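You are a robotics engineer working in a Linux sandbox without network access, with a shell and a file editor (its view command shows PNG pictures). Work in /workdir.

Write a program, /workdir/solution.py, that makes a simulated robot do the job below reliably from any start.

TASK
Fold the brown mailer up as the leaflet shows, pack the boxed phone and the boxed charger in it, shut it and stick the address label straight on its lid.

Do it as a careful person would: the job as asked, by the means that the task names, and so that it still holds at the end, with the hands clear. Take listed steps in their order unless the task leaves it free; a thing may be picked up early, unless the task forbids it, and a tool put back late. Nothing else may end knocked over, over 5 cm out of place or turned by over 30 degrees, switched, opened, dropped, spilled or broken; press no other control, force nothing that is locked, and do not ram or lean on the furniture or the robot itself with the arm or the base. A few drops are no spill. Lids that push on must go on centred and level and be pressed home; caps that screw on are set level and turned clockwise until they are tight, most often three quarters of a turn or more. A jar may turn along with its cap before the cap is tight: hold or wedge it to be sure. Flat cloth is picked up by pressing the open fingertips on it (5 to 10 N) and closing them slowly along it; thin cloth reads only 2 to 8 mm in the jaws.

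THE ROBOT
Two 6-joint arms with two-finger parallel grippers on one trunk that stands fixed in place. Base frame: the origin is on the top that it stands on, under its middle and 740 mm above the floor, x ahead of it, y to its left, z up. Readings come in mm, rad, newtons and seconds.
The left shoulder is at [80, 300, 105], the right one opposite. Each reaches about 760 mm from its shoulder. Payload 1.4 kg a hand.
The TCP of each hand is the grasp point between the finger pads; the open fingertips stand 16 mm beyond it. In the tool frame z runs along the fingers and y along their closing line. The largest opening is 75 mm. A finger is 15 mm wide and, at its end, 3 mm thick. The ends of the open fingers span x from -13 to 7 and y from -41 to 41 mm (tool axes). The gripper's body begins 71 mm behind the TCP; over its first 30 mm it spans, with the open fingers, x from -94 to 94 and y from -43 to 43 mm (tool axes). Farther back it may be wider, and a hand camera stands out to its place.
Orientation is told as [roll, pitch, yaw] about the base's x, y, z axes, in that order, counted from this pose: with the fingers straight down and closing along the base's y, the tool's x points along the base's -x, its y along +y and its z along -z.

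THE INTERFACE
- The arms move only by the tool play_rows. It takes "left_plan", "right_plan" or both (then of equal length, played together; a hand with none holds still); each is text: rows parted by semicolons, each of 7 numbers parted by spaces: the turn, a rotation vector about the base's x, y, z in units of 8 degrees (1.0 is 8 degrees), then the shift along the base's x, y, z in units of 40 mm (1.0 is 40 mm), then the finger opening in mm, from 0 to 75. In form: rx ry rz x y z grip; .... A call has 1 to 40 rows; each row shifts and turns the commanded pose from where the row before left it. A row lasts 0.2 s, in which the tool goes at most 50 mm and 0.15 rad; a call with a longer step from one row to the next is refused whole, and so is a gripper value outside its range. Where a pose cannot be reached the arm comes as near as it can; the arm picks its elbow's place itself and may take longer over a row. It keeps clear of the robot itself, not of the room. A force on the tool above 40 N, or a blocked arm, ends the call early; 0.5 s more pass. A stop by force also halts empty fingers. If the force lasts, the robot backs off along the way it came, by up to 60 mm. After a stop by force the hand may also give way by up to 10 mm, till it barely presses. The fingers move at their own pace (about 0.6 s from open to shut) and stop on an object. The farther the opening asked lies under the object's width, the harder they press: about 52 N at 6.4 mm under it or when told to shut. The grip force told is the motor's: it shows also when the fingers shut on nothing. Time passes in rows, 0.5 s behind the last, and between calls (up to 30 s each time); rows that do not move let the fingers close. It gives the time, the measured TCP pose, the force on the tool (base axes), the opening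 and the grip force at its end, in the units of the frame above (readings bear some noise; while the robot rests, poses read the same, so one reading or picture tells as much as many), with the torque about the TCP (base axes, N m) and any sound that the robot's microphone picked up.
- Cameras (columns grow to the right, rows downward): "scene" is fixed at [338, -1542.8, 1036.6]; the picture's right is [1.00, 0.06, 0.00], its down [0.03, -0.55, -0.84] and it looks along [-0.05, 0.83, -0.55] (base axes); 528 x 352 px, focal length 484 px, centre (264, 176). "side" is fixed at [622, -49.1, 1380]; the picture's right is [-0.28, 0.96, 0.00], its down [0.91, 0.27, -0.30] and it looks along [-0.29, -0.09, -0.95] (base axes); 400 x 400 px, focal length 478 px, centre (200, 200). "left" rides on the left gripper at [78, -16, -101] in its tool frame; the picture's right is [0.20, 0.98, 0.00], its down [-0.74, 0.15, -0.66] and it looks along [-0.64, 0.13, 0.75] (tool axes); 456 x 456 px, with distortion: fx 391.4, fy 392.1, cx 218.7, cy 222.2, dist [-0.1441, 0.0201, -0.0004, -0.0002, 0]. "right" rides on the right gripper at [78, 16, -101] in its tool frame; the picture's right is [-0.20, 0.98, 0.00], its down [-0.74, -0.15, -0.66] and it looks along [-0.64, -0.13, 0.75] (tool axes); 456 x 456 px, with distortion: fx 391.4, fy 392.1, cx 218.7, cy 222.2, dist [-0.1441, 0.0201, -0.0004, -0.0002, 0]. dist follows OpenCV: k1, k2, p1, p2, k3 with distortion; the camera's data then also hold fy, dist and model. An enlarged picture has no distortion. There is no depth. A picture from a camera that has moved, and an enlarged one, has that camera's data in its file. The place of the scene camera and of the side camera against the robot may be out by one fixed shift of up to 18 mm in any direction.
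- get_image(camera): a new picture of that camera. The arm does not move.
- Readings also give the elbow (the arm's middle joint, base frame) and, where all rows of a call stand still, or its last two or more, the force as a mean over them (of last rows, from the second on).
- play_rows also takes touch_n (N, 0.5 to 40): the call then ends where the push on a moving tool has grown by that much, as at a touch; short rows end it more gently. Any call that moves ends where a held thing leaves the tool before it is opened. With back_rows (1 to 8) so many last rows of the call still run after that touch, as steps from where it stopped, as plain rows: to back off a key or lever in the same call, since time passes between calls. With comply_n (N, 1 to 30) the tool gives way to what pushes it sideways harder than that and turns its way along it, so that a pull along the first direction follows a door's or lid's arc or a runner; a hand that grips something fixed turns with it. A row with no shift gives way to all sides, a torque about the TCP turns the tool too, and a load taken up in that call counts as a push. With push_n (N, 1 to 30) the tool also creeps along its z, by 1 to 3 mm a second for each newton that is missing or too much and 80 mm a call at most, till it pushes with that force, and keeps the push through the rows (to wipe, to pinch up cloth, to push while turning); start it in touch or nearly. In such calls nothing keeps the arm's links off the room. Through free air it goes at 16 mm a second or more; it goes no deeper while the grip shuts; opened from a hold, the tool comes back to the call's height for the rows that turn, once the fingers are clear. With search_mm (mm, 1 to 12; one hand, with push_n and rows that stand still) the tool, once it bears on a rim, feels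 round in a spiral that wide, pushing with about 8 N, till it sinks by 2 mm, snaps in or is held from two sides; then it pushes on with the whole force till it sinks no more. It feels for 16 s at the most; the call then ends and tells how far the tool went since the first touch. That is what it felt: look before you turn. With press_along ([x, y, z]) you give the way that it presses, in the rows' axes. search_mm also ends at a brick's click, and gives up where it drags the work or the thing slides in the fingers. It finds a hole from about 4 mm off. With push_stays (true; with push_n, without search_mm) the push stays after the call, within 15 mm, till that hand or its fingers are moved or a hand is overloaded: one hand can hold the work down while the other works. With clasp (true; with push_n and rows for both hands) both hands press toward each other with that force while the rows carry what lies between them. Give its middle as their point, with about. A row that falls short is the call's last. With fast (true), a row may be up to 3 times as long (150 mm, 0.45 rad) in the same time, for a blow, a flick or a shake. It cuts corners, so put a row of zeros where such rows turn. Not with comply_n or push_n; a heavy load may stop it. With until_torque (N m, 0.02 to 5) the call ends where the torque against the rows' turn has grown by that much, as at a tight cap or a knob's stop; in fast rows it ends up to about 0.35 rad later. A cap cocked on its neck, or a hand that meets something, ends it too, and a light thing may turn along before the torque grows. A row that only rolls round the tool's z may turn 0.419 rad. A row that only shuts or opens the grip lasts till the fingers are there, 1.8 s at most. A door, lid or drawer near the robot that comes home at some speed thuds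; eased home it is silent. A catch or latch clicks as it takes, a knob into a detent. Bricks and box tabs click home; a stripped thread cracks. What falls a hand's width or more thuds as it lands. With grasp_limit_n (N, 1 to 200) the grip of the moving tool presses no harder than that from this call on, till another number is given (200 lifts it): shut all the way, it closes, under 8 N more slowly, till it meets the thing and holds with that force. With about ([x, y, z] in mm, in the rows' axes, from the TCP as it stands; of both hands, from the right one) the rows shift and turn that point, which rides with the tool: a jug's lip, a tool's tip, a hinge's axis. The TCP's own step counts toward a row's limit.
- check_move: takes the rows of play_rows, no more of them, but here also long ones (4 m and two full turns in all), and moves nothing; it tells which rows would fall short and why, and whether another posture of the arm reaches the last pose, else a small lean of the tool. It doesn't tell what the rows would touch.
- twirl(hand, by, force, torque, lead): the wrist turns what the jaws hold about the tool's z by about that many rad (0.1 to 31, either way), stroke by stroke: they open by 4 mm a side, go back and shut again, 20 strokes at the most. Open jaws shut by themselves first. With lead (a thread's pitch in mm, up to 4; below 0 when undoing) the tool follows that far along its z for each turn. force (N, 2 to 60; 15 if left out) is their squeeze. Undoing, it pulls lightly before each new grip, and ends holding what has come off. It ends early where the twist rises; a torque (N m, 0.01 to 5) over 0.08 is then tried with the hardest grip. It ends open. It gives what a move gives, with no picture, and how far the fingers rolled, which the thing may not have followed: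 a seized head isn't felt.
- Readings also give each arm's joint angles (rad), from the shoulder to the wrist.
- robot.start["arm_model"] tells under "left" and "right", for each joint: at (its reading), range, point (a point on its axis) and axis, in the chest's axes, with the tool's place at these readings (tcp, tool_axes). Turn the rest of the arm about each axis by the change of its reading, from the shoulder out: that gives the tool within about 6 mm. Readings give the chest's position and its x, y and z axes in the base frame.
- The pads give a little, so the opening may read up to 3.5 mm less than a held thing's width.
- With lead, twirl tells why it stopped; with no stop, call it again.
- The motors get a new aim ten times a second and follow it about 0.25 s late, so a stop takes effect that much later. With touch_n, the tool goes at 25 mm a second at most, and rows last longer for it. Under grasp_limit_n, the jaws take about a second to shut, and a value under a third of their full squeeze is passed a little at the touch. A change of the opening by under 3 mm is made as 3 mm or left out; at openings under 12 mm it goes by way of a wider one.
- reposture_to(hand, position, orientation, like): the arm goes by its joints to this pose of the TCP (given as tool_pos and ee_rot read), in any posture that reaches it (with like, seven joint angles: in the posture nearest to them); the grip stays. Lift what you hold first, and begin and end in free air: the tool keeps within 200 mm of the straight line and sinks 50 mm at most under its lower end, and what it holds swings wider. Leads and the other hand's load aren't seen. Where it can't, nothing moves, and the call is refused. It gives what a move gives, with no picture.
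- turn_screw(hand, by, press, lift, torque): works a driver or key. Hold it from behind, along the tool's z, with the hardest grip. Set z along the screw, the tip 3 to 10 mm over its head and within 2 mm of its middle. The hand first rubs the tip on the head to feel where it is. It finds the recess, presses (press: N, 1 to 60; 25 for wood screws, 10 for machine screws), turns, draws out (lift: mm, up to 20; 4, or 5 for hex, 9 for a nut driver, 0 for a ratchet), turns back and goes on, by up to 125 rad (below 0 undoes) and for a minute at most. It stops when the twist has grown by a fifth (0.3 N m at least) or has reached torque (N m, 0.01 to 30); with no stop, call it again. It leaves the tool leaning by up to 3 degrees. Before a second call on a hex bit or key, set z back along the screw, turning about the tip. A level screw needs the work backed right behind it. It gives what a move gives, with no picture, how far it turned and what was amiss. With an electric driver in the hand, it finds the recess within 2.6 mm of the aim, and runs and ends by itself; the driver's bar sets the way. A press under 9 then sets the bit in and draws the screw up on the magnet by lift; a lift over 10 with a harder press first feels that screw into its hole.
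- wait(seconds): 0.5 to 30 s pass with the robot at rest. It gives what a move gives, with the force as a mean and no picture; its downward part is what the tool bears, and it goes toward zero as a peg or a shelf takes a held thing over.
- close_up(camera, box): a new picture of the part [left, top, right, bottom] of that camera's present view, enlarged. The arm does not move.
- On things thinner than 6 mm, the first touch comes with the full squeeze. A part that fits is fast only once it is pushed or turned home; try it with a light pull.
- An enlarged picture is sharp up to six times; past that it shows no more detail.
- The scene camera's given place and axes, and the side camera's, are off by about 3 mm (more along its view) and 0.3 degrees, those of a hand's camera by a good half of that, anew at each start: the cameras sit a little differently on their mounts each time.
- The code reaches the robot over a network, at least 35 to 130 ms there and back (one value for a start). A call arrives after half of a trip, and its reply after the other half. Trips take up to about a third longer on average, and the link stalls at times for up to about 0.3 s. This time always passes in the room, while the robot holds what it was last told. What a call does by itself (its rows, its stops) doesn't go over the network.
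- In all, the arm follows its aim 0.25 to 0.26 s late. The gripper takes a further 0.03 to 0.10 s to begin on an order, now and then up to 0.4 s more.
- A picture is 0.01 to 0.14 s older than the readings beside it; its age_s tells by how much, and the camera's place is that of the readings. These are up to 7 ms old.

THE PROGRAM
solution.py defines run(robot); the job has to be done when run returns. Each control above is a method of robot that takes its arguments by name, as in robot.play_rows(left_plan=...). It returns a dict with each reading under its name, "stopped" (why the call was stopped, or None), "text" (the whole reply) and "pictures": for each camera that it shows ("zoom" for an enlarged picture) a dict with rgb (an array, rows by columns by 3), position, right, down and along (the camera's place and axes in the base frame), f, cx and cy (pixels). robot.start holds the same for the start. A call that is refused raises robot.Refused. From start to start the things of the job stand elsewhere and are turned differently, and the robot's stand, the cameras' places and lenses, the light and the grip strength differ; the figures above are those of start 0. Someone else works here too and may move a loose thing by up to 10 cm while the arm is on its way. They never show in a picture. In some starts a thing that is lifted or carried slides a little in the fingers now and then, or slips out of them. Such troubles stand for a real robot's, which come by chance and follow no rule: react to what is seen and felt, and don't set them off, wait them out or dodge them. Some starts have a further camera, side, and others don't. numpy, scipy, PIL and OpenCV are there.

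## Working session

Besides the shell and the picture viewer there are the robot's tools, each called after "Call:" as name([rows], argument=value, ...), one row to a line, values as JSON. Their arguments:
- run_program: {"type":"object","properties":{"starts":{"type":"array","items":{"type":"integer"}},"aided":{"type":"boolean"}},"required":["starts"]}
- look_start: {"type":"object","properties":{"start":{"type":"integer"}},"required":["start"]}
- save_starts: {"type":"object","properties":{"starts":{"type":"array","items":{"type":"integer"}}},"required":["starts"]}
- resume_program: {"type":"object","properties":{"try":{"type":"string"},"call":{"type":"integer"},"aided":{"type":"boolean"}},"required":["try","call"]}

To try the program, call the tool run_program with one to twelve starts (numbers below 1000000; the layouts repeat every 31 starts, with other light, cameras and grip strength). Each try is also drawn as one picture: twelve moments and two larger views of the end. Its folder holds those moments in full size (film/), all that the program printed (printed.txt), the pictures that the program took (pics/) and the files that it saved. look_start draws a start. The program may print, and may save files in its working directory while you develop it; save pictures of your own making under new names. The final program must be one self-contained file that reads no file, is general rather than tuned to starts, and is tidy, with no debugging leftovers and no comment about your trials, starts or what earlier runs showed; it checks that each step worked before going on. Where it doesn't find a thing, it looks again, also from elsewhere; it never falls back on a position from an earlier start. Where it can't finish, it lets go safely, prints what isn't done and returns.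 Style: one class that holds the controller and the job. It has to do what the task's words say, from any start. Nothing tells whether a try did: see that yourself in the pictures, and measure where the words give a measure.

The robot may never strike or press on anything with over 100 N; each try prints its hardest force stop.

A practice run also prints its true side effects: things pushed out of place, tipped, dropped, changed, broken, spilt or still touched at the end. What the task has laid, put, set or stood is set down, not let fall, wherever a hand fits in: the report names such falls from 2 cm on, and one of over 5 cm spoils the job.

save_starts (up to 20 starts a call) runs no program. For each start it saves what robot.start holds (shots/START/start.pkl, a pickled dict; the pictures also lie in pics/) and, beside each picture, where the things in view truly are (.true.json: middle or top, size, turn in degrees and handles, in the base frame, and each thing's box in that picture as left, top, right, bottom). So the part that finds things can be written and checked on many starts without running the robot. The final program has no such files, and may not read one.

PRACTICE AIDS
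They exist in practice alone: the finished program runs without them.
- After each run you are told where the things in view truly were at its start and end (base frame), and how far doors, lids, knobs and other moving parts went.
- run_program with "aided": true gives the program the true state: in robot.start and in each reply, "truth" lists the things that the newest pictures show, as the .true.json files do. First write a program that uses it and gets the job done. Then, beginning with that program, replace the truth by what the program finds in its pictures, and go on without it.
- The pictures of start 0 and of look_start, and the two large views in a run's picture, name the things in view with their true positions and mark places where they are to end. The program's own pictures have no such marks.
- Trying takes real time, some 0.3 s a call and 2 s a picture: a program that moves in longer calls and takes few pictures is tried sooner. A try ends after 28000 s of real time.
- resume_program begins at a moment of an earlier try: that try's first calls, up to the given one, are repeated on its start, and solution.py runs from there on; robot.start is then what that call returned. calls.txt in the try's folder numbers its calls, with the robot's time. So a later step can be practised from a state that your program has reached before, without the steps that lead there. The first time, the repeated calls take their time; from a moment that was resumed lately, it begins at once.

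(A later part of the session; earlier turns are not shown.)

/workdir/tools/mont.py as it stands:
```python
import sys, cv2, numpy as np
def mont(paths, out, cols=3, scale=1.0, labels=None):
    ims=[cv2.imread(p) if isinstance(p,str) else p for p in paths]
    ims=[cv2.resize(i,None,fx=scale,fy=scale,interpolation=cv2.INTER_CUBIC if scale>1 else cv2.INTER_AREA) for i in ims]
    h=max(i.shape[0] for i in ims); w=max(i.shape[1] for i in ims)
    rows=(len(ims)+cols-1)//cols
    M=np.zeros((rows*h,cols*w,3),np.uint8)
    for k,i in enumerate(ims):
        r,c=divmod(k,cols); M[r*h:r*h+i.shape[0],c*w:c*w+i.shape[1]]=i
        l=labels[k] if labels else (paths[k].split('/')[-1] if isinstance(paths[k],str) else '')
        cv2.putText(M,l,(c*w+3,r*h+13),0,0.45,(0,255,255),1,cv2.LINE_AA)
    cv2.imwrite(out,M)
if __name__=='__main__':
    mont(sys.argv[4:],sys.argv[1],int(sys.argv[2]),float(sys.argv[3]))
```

```bash
cd /workdir && ls runs/065_start2/pics | grep png | tr '\n' ' '; cut -c1-210 runs/065_start2/log.txt | tail -n +75 | grep -v ">>" | head -50; cat show.sh sh.sh; cat dev/h.py | head -150
```

```text
000_left.png 000_right.png 000_scene.png 000_side.png 003_zoom.png 004_zoom.png 007_left.png 009_left.png 013_left.png 015_left.png 017_left.png 020_left.png 023_left.png 027_left.png 030_right.png 033_right.png 036_right.png 039_right.png 042_right.png 046_right.png 050_right.png 053_right.png 056_side.png 058_scene.png 076_zoom.png 077_zoom.png 088_zoom.png 096_zoom.png 097_zoom.png 108_zoom.png 109_zoom.png 120_zoom.png 135_zoom.png 142_zoom.png 143_zoom.png 155_zoom.png 156_zoom.png 174_zoom.png 181_zoom.png 182_zoom.png 197_zoom.png 202_zoom.png 203_zoom.png 214_zoom.png 215_zoom.png 227_zoom.png 233_zoom.png 234_zoom.png 247_zoom.png 253_zoom.png 254_zoom.png 264_zoom.png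 265_zoom.png 276_zoom.png 278_zoom.png 282_zoom.png 286_zoom.png 290_zoom.png 294_zoom.png 300_zoom.png 304_zoom.png 322_zoom.png 327_zoom.png 328_zoom.png 337_zoom.png 338_zoom.png 345_zoom.png 348_zoom.png 351_zoom.png 353_zoom.png 355_zoom.png 359_zoom.png 362_zoom.png 366_zoom.png 382_zoom.png 387_zoom.png 388_zoom.png 399_zoom.png 401_zoom.png 404_zoom.png 406_zoom.png 408_zoom.png 411_zoom.png 413_zoom.png 417_zoom.png 435_zoom.png 440_zoom.png 441_zoom.png #279 599s   stop16 l tip[-13.7 102.4  22.5] lag[0. 0. 0.] F[ 3.9 -0.6  0.4] w29.7
  T#279 599s  [ 322. -159.  -37.] err [ 7. -2. -7.] TILT 1 front=83(+6) back=83 lid=-8 fe+=90(-9) be+=90 w+=76(-76) o+=90(-90) r+=55(-55) i+=112(-112) fe-=-31(-7) be-=-35
  T#285 609s  [ 323. -160.  -36.] err [ 6. -1. -8.] front=80(+9) back=82 lid=-14(+5) fe+=87(-6) be+=89 w+=46(-46) o+=52(+38) r+=38(+43) i+=71(+28) fe-=-29(-9) be-=-35
#285 609s carry r [ 72. -55.  36.] to [ 308. -130.   54.]
  T#294 635s  [ 309. -125.   54.] err [-1.4 -4.2 -0. ] front=90(-9) back=82 lid=-12 fe+=87 be+=89 w+=46 o+=52 r+=38 i+=71 fe-=-30 be-=-35
#294 635s do l cost 0.2/0.0 hold [ 10. -40.   7.]
#301 654s   stop2 l tip[ 15.  102.2  75.3] lag[-0.7  1.6 -0.5] F[-1.1 -0.3  1.2] w55.8
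  T#301 654s  [ 308. -124.   54.] err [ 1. -1.  0.] front=90 back=82 lid=-12 fe+=90 be+=89 w+=46 o+=78(-26) r+=37 i+=71 fe-=-30 be-=-35
#304 656s   stop3 l tip[14.3 95.  59.9] lag[ 1.1 -2.7  1.6] F[ 1.2  4.1 -0.4] w55.8
  T#304 656s  [ 308. -124.   54.] err [ 1. -1.  0.] front=90 back=82 lid=-12 fe+=90 be+=89 w+=46 o+=80(-29) r+=37 i+=71 fe-=-30 be-=-35
#306 658s   stop4 l tip[15.1 90.3 53.5] lag[ 0.7 -1.8 -1.3] F[0.9 4.2 0.6] w48.0
  T#306 658s  [ 308. -124.   54.] err [ 1. -1.  0.] front=90 back=82 lid=-12 fe+=90 be+=89 w+=46 o+=88(-36) r+=38 i+=72 fe-=-30 be-=-35
#308 659s   stop5 l tip[15.  90.9 40. ] lag[ 0.5 -0.8 -2.4] F[0.1 3.5 1.5] w42.3
  T#308 659s  [ 308. -124.   54.] err [ 1. -1.  0.] front=90 back=82 lid=-12 fe+=90 be+=89 w+=46 o+=86(-35) r+=47(-9) i+=86(-15) fe-=-30 be-=-35
#310 661s   stop6 l tip[14.7 93.1 25.6] lag[ 0.7  1.3 -2.9] F[ 0.2 -0.3  2.4] w33.6
  T#310 661s  [ 308. -124.   54.] err [ 1. -1.  0.] front=90 back=82 lid=-12 fe+=90 be+=89 w+=46 o+=88(-37) r+=52(-15) i+=99(-28) fe-=-30 be-=-35
#314 664s   stop7 l tip[14.9 97.4 14. ] lag[ 1.6  6.7 -1.5] F[-1.2 -4.7 -0.4] w28.2
  T#314 664s  [ 308. -124.   54.] err [ 1. -1.  0.] front=90 back=82 lid=-12 fe+=90 be+=90 w+=46 o+=89(-38) r+=56(-18) i+=107(-36) fe-=-30 be-=-35
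#317 666s   stop8 l tip[ 16.2 101.9  21.4] lag[-1.8  1.9 -0.5] F[ 1.1  2.3 -3.3] w16.8
  T#317 666s  [ 308. -122.   54.] err [ 1. -3.  0.] front=90 back=83 lid=-12 fe+=90 be+=90 w+=46 o+=90(-38) r+=56(-18) i+=115(-44) fe-=-30 be-=-35
#321 669s   stop9 l tip[ 17.9 108.4  25.9] lag[-3.4 -3.4  3.8] F[ 1.2  1.5 -8.7] w8.7
  T#321 669s  [ 307. -118.   54.] err [ 2. -7.  0.] TILT 1 front=90 back=83 lid=-12 fe+=90 be+=90 w+=46 o+=90(-39) r+=59(-22) i+=120(-49) fe-=-30 be-=-35
#336 694s   stop10 l tip[ 14.8 102.6  35.7] lag[-0.3  1.8 -1.1] F[-0.5 -1.9 -1. ] w30.0
  T#336 694s  [ 307. -117.   54.] err [ 2. -8.  0.] front=90 back=83 lid=-12 fe+=90 be+=89 w+=46 o+=88(-37) r+=53(-15) i+=101(-30) fe-=-30 be-=-35
  T#342 706s  [ 307. -118.   53.] err [ 2. -7.  1.] front=90 back=84 lid=-12 fe+=90 be+=89 w+=46 o+=52(+38) r+=38(+44) i+=72(+27) fe-=-30 be-=-35
#342 706s do l cost 0.5/0.0 hold [ 10. -40.   7.]
#353 728s   stop2 l tip[ 15.3 105.6  71.8] lag[ 2.2 -1.   0.7] F[-1.4  0.9 -2.3] w56.4
  T#353 728s  [ 307. -117.   53.] err [ 0. -1.  0.] front=90 back=84 lid=-12 fe+=90 be+=89 w+=46 o+=73(-21) r+=37 i+=67(+4) fe-=-30 be-=-35
#355 729s   stop3 l tip[16.3 94.1 62.3] lag[ 0.3 -1.3 -0.7] F[ 0.7  4.8 -0.5] w56.4
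  T#355 729s  [ 307. -117.   53.] err [ 0. -1.  0.] front=90 back=84 lid=-12 fe+=90 be+=89 w+=46 o+=82(-31) r+=37 i+=67(+4) fe-=-30 be-=-35
#357 731s   stop4 l tip[15.5 90.8 51.3] lag[-0.3 -1.3 -0.9] F[1.3 5.  0.1] w48.3
  T#357 731s  [ 307. -117.   53.] err [ 0. -1.  0.] front=90 back=84 lid=-12 fe+=90 be+=89 w+=46 o+=87(-36) r+=39 i+=74 fe-=-30 be-=-35
#359 733s   stop5 l tip[14.7 91.4 40. ] lag[ 0.1 -0.9 -2.1] F[0.3 4.3 0.1] w41.7
  T#359 733s  [ 307. -117.   53.] err [ 0. -1.  0.] front=90 back=84 lid=-12 fe+=90 be+=89 w+=46 o+=86(-34) r+=47(-9) i+=88(-16) fe-=-30 be-=-35
#361 734s   stop6 l tip[14.2 93.2 25.5] lag[ 0.9  1.2 -2.5] F[0.6 4.6 1.5] w33.9
  T#361 734s  [ 307. -117.   54.] err [ 0. -1. -1.] front=90 back=84 lid=-12 fe+=90 be+=89 w+=46 o+=88(-36) r+=52(-15) i+=99(-27) fe-=-30 be-=-35
#364 736s   stop7 l tip[14.8 96.8 14. ] lag[ 1.5  4.4 -2.5] F[-0.5 -3.7  1.1] w27.0
  T#364 736s  [ 307. -117.   54.] err [ 0. -1. -1.] front=90 back=84 lid=-12 fe+=90 be+=89 w+=46 o+=89(-37) r+=57(-20) i+=107(-35) fe-=-30 be-=-35
#366 738s   stop8 l tip[ 15.4 100.7  21.9] lag[-0.1  3.1 -1.4] F[ 0.1 -1.1 -0.5] w16.2
  T#366 738s  [ 307. -117.   53.] err [ 0. -1.  0.] front=90 back=84 lid=-12 fe+=90 be+=90 w+=46 o+=90(-38) r+=58(-20) i+=114(-42) fe-=-30 be-=-35
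#370 741s   stop9 l tip[ 16.6 107.2  26.5] lag[-2.  -2.   3.3] F[ 2.1  1.7 -9.4] w8.4
  T#370 741s  [ 306. -112.   53.] err [ 1. -6.  0.] TILT 1 front=90 back=84 lid=-12 fe+=90 be+=90 w+=46 o+=90(-39) r+=60(-22) i+=120(-48) fe-=-30 be-=-35
#387 770s   stop10 l tip[ 14.7 102.2  33.9] lag[ 0.5  3.7 -0.3] F[ 0.1 -0.6 -1.5] w30.3
  T#387 770s  [ 306. -111.   53.] err [ 1. -7.  0.] front=89 back=84 lid=-12 fe+=90 be+=89 w+=45 o+=88(-37) r+=54(-17) i+=102(-30) fe-=-30 be-=-35
  T#393 783s  [ 305. -112.   53.] err [ 2. -6.  0.] front=89 back=84 lid=-11 fe+=90 be+=89 w+=45 o+=52(+38) r+=38(+44) i+=72(+27) fe-=-30 be-=-35
EXC RuntimeError('it failed three times') exp:1610>work:1518>carry_out:1608>carry_out:1499>require:300
end #393 783s real 817 cpu 41
#!/bin/bash
# show.sh [cols] [scale] : log and named pictures of the latest run
cd /workdir; d=$(ls -d runs/* | tail -1); grep -v "plan.*[lr] \(0/0.[0-9] *\)*$" $d/log.txt | cut -c1-260
ls $d/v_*.png >/dev/null 2>&1 && python3 tools/mont.py view/a.png ${1:-4} ${2:-0.8} $d/v_*.png
#!/bin/bash
./show.sh $1 $2 | sed 's/be-=[0-9]*?* fe-=[0-9]*?* //; s/be+=[0-9]*?* fe+=[0-9]*?* //; s/[ior][+-]=[0-9]*?* //g' | grep -v "^  plan  [lr] 0/0.[0-9]$"
def setup(c,k=13,edge=398):
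    if k in OFF: c.joint_offset={'left':np.array(OFF[k][0]),'right':np.array(OFF[k][1])}
    c.anchor(*HANDS); c.sync(); c.edge=edge
    for n,m in(('feeder','label feeder'),('phone','boxed phone'),('charger','boxed charger')):
        if m in c.truth: t=c.truth[m]; c.things[n]=(flat_pose(*t['centre'][:2],t['yaw']),np.array(t['size']))
def up(P,z): return shift(0,0,z)@P
def plan(c,h,stops,opening=0,point=TIP,tag='',skip=(),other=True,**kw):
    "stops: (place in box frame, axes in box frame, give, folds)"
    out=[]; info=[]
    for p,R,give,folds in stops:
        P,t,d=c.reach(h,apply(c.box,p),c.box[:3,:3]@R,give,c.surroundings(folds=folds,skip=skip),point,opening=opening,other=c.balls_now(OTHER[h]) if other else None,**kw)
        out.append(P); info.append(f'{t:.0f}/{d:.1f}')
    c.log('  plan',tag,h[0],' '.join(info)); return out
def hold(c,h,p,R,force=20,grip=50,give=(10,15,30),other=False):
    P,=plan(c,h,[([*p,CARD+4],R,give,{})],grip,tag='hold',also=[(0,0,25)],other=other)
    c.travel(h,up(P,25),grip); c.move(h,P); c.move(h,rest=9,push_n=force,press_along=[0,0,-1],push_stays=True,tag='hold')
def rise(c,h,z=30,grip=None):
    c.anchor(h); c.nudge(h,[0,0,z],step=12,grip=grip); c.anchor(h)
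def away(c,h):
    s=1 if h=='left' else -1
    c.travel(h,tip_pose(tool_axes(180,20),[330,s*330,170]))
def grab_wall(c,h,Y,side,lean=10,depth=28):
    a=c.folds['front']
    P,=plan(c,h,[([66.4+(63-depth)*cos(a),Y,64.5-depth],tool_axes(90*side,lean),(0,20,0),{})],40,tag='grab',skip=['front'],also=[(0,0,45)])
    c.travel(h,up(P,45),40); c.move(h,P,step=10); c.move(h,grip=0,tag='grabbed')
def carry(c,h,boxes,lift=7,side=1,lean=10):
    G=inverse(c.box)@c.aim[h]; W=[]
    for B in boxes: W.append(up(B@G,lift))
    c.move(h,up(c.aim[h],lift),step=5); c.move(h,*W,step=10); c.move(h,boxes[-1]@G,step=4,tag='carried'); c.box=boxes[-1]
def carry2(c,h,goal,Y,side,lean,depth=28):
    a=c.folds['front']; G=tip_pose(tool_axes(90*side,lean),[66.4+(63-depth)*cos(a),Y,64.5-depth])
    c.log('  carry trouble',[round(c.trouble(h,between(c.box,goal,t)@G,c.surroundings(between(c.box,goal,t),skip=['front']),0,c.balls_now(OTHER[h]))) for t in(0,.5,1)])
    P=c.box@G; c.travel(h,up(P,45),40); c.move(h,P,step=10); c.move(h,grip=0)
    c.move(h,up(P,7),step=5); c.move(h,*[up(between(c.box,goal,t)@G,7) for t in(.25,.5,.75,1)],step=10); c.move(h,goal@G,step=4); c.box=goal
    c.move(h,grip=30); rise(c,h,50)
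def side_axes(s,phi,lean): return rotation([-s*phi,0,0])@tool_axes(0,lean)
def ear(c,h,s,f,last=145,phi=40,lean=20,show=True):
    n=('front ear' if f>0 else 'back ear',s); g=(10,15,20)
    at=lambda e,r=42,hh=38,off=4:apply(panel_pose(n,{**c.folds,n:e}),[f*(66.4+hh),s*(104.8+r),-off])
    R=side_axes(s,phi,lean)
    W=plan(c,h,[(at(0,60,70,30),R,g,{}),(at(0,off=28),R,g,{})]+[(at(e),R,g,{n:e}) for e in np.linspace(0,last,7)]+[(at(last-70,50,75),R,g,{n:85})],skip=[n],tag=short(n))
    c.travel(h,W[0],0); c.move(h,*W[1:9],step=8,tag='ear'); c.strain(h,W[8],most=15,within=2); c.state('ear',[h]); c.see('ear',rad=170,show=show)
    c.move(h,W[7],W[6],W[9],step=10); c.see('ear off',rad=170,show=False); c.sync()
def ear(c,h,s,f,last=150,lean=20,show=True,secs=0):
    n=('front ear' if f>0 else 'back ear',s); g=(10,15,20)
    at=lambda e,r=50,hh=16,off=4:apply(panel_pose(n,{**c.folds,n:e}),[f*(66.4+hh),s*(104.8+r),-off])
    R=lambda e:side_axes(s,np.interp(e,[60,130],[52,25]),lean)
    W=plan(c,h,[(at(min(0,c.folds[n]),60,60,30),R(0),g,{}),(at(min(0,c.folds[n]),off=25),R(0),g,{})]+[(at(e,hh=np.interp(e,[60,130],[16,24])),R(e),g,{n:e}) for e in np.linspace(0,last,7)]+[(at(last-70,50,75),R(130),g,{n:85})],skip=[n],tag=short(n))
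    c.travel(h,W[0],0); c.move(h,*W[1:9],step=8,tag='ear'); c.strain(h,W[8],most=15,within=2); c.state('ear',[h]); c.see('ear',rad=170,show=show)
    if secs: c.take(c.robot.wait(seconds=secs))
    c.move(h,W[7],W[6],W[9],step=10); c.see('ear off',rad=170,show=False); c.sync()
def things(c):
    for n,m in(('feeder','label feeder'),('phone','boxed phone'),('charger','boxed charger'),('label','address label')):
        if m in c.truth: t=c.truth[m]; c.things[n]=(flat_pose(*t['centre'][:2],t['yaw']),np.array([*t['size'][:2],78 if n=='label' else t['size'][2]]))

def local(c,h): return apply(inverse(c.box),c.tip(h))
def crease(c,h,f,Y,goal=153,secs=10):
    n='front' if f>0 else 'back'; g=(10,10,10); H=lambda r:tool_axes(90,0,-f*r)
    arc=lambda a,r:vec(f*(66.4+r*cos(a)),Y,r*sin(a))
    W=plan(c,h,[([f*125,Y,30],H(56),g,{})]+[(arc(a,44)-[f*8*sin(a),0,0],H(56),g,{}) for a in(65,85,100,115)]+[(arc(a,48)+3*vec(f*sin(a),0,-cos(a))-[f*10,0,0],H(45),g,{}) for a in(130,140)],skip=[n,'lid','flap',('wing',1),('wing',-1),(n+' ear',1),(n+' ear',-1)])
    c.travel(h,W[0],0); c.move(h,*W[1:],step=10,tag='in')
    for k in range(10):
        p=local(c,h); a=np.degrees(np.arctan2(p[2]-1.5,f*p[0]-66.4))
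        if a>goal or norm(c.force(h))>28: break
        c.nudge(h,c.box[:3,:3]@vec(-f*0.6,0,-0.8)*np.clip(1.3*(goal+1-a),2,8),step=4)
    c.state(f'polar {a:.0f}',[h]); c.take(c.robot.wait(seconds=secs)); c.see('held',show=False)
    c.move(h,*W[:0:-1],W[0],step=10); c.see('off',show=False)
def stand_lid(c,h,s,bend=22):
    g=(10,10,15); R=side_axes(s,78,-5); sk=['lid','back',('wing',s),('back ear',s),'flap']
    at=lambda b,l,off:apply(panel_pose('lid',{'back':b,'lid':l}),[-129.3-45,s*72,-off])
    b,l=c.folds['back'],c.folds['lid']
    W=plan(c,h,[(at(b,l,30)+[0,s*110,0],R,g,{}),(at(b,l,25),R,g,{}),(at(90,l,7),R,g,{'back':90}),(at(90,0,7),R,g,{'back':90,'lid':0}),(at(90,bend,7),R,g,{'back':90,'lid':bend})],skip=sk,tag='lid')
    c.travel(h,W[0],0); c.move(h,*W[1:],step=8); c.strain(h,W[-1],most=15,within=2); c.state('lid',[h]); c.see('lid',rad=200)
    c.move(h,W[3],W[2],W[0],step=10); c.see('lid off',show=False); c.sync()
def nudge_front(c,h,s):
    g=(10,15,20); R=side_axes(s,30,25)
    W=plan(c,h,[([105,s*75,75],R,g,{}),([100,s*75,45],R,g,{}),([66,s*75,45],R,g,{})],skip=['front',('front ear',s)],tag='nudge')
    c.travel(h,W[0],0); c.move(h,*W[1:],step=8,tag='nudge'); c.see('nudge',show=False); c.move(h,W[1],W[0],step=10); c.see('nudge off',show=False); c.sync()
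def side(c,h,s,X=-20,X2=None,lean=22,u=112):
    g=(0,12,0); sk=[(n,s) for n in('outer','rim','inner','front ear','back ear')]; X2=X if X2 is None else X2
    R=lambda phi:side_axes(s,phi,lean)
    arc=lambda a,r=103:[X+(X2-X)*min(1,a/50),s*(108.2+r*cos(a)-14*sin(a)*(a<60)),1.5+r*sin(a)]
    W=plan(c,h,[([X,s*265,25],R(54),g,{}),([X,s*260,-12],R(54),g,{}),([X,s*212,-12],R(54),g,{})]+[(arc(a),R(54),g,{}) for a in(10,30,50,70,88)],skip=sk,tag='side')
    c.travel(h,W[0],0); c.move(h,*W[1:],step=8,tag='raised'); c.see('raised',rad=170)
    if c.truth[('left' if s<0 else 'right')+' outer wall']['now']<40: return
    for U,L in(((84,94),(124,54)),((72,78),(u+3,44)),((69,62),(u,40)),((73,48),(u,35)),((82,37),(u,31)),((92,31),(u-1,30))):
        d=np.subtract(L,U); w=norm(d); phi=np.degrees(np.arctan2(-d[1],d[0]))
        P,=plan(c,h,[([X2,s*L[0],L[1]],R(phi),g,{})],w,point=(-3,-s*w/2,16),skip=sk,tag=f'phi {phi:.0f} w {w:.0f}')
        lag=apply(c.aim[h],TIP)-c.tip(h)
        if not c.move(h,shift(0.7*lag)@P,grip=[w],step=5): c.move(h,P,grip=[w],step=5)
        c.strain(h,P,most=18,within=2,tries=2); c.state('roll',[h]); c.see(f'roll{U[1]}',rad=150,show=U[1]<40)
    P,=plan(c,h,[([X2,s*105,30],R(0),g,{})],10,skip=sk)
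    c.mark('rolled')
    if not c.move(h,P,grip=0,step=5,rest=3,tag='squeeze'): c.move(h,P,grip=0,step=5,rest=3,tag='squeeze')
    c.see('squeeze',rad=150)
    c.move(h,grip=30); rise(c,h,60); c.see('off',rad=170)

def flatten(c,h,f,goal=158,secs=10,tag=''):
    "press a leaning wall down"
    for k in range(12):
        F=c.box[:3,:3].T@c.force(h); p=local(c,h)+0.3*F; a=np.degrees(np.arctan2(p[2]-1.5,f*p[0]-66.4))-3
        if a>goal or norm(F)>30: break
        c.nudge(h,c.box[:3,:3]@vec(-f*0.3,0,-0.95)*np.clip(1.1*(goal+1-a),2,7),step=4)
    c.state(f'{tag} est {a:.0f}',[h]); c.take(c.robot.wait(seconds=secs)); c.see('held',show=False)
def ear(c,h,s,f,last=150,lean=20,show=False,secs=10):
    n=('front ear' if f>0 else 'back ear',s); g=(10,15,20); w={n[0].split()[0]:90}; e0=min(0,c.folds[n])
    at=lambda e,r=50,hh=16,off=4:apply(panel_pose(n,{**w,n:e}),[f*(66.4+hh),s*(104.8+r),-off])
    R=lambda e:side_axes(s,np.interp(e,[60,130],[52,25]),lean)
    W=plan(c,h,[(at(e0,60,70,32),R(0),g,{}),(at(e0,off=28),R(0),g,{})]+[(at(e,hh=np.interp(e,[60,130],[16,24])),R(e),g,{n:e}) for e in np.linspace(e0,last,8)]+[(at(last-70,50,75),R(130),g,{n:85})],skip=[n],tag=short(n))
    c.travel(h,W[0],0); c.move(h,*W[1:10],step=8); c.strain(h,W[9],most=15,within=2); c.state('ear',[h]); c.see('ear',rad=170,show=show)
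    if secs: c.take(c.robot.wait(seconds=secs))
    c.move(h,W[8],W[7],W[10],step=10); c.see('ear off',rad=170,show=False); c.sync()

def overfold(c,h,f,Y,R,goal=160,secs=10):
    n='front' if f>0 else 'back'; g=(10,12,12); a0=c.folds[n]
    arc=lambda a,r,off=0:vec(f*(66.4+r*cos(a)+off*sin(a)),Y,1.5+r*sin(a)-off*cos(a))
    W=plan(c,h,[(arc(a0,50,35)+[0,0,10],R(a0),g,{})]+[(arc(a,48,-4),R(a),g,{}) for a in np.linspace(a0,140,6)],skip=[n,'lid','flap',('wing',1),('wing',-1),(n+' ear',1),(n+' ear',-1)],tag='over')
    c.travel(h,W[0],0); c.move(h,*W[1:],step=10)
    for k in range(12):
        F=c.box[:3,:3].T@c.force(h); p=local(c,h)+0.3*F; u=vec(f*p[0]-66.4,p[2]-1.5); a=bearing(u)
        if a>goal or norm(F)>28: break
        d=arc(min(goal+2,a+9),48)-p; d[1]=0
        c.nudge(h,c.box[:3,:3]@(d*1.3),step=4)
    c.state(f'est {a:.0f} k {k}',[h]); c.take(c.robot.wait(seconds=secs)); c.see('held',c=(0,0,60))
    c.move(h,*W[::-1],step=10); c.see('off',show=False); c.sync()

def bear(c,h,f,goal,secs=10,r=50):
    arc=lambda a:vec(f*(66.4+r*cos(a)),0,1.5+r*sin(a))
    for k in range(12):
        F=c.box[:3,:3].T@c.force(h); p=local(c,h)+0.3*F; u=vec(f*p[0]-66.4,p[2]-1.5); a=bearing(u)
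        if a>goal-1 or norm(F)>28: break
        d=arc(min(goal+1,a+8))-p; d[1]=0
        c.nudge(h,c.box[:3,:3]@(d*1.3),step=4)
    c.state(f'est {a:.0f} k {k}'); c.take(c.robot.wait(seconds=secs)); c.see('held',c=(0,0,60),show=False)
def overfold(c,h,f,Y,R,goal=160,secs=10):
    n='front' if f>0 else 'back'; g=(10,12,12); a0=c.folds[n]
    arc=lambda a,r,off=0:vec(f*(66.4+r*cos(a)+off*sin(a)),Y,1.5+r*sin(a)-off*cos(a))
    W=plan(c,h,[(arc(a0,50,35)+[0,0,10],R(a0),g,{})]+[(arc(a,50,-2),R(a),g,{}) for a in np.linspace(a0,135,6)],skip=[n,'lid','flap',('wing',1),('wing',-1),(n+' ear',1),(n+' ear',-1)],tag='over')
    c.travel(h,W[0],0); c.move(h,*W[1:],step=10); bear(c,h,f,goal,secs)
    c.move(h,*W[::-1],step=10); c.see('off',show=False); c.sync()

def keep_on(c,h,*path,**k):
    for _ in range(3):
        if c.move(h,*path,**k): return True
        if 'left the tool' not in c.reading['text']: return False
        path=path[-1:]
def side(c,h,s,X=-15,X2=15,lean=25,u=112):
    g=(0,12,0); sk=[(n,s) for n in('outer','rim','inner','front ear','back ear')]
    R=lambda phi:side_axes(s,phi,lean)
    arc=lambda a,r=103:[X+(X2-X)*min(1,a/50),s*(108.2+r*cos(a)-14*sin(a)*(a<60)),1.5+r*sin(a)]
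```

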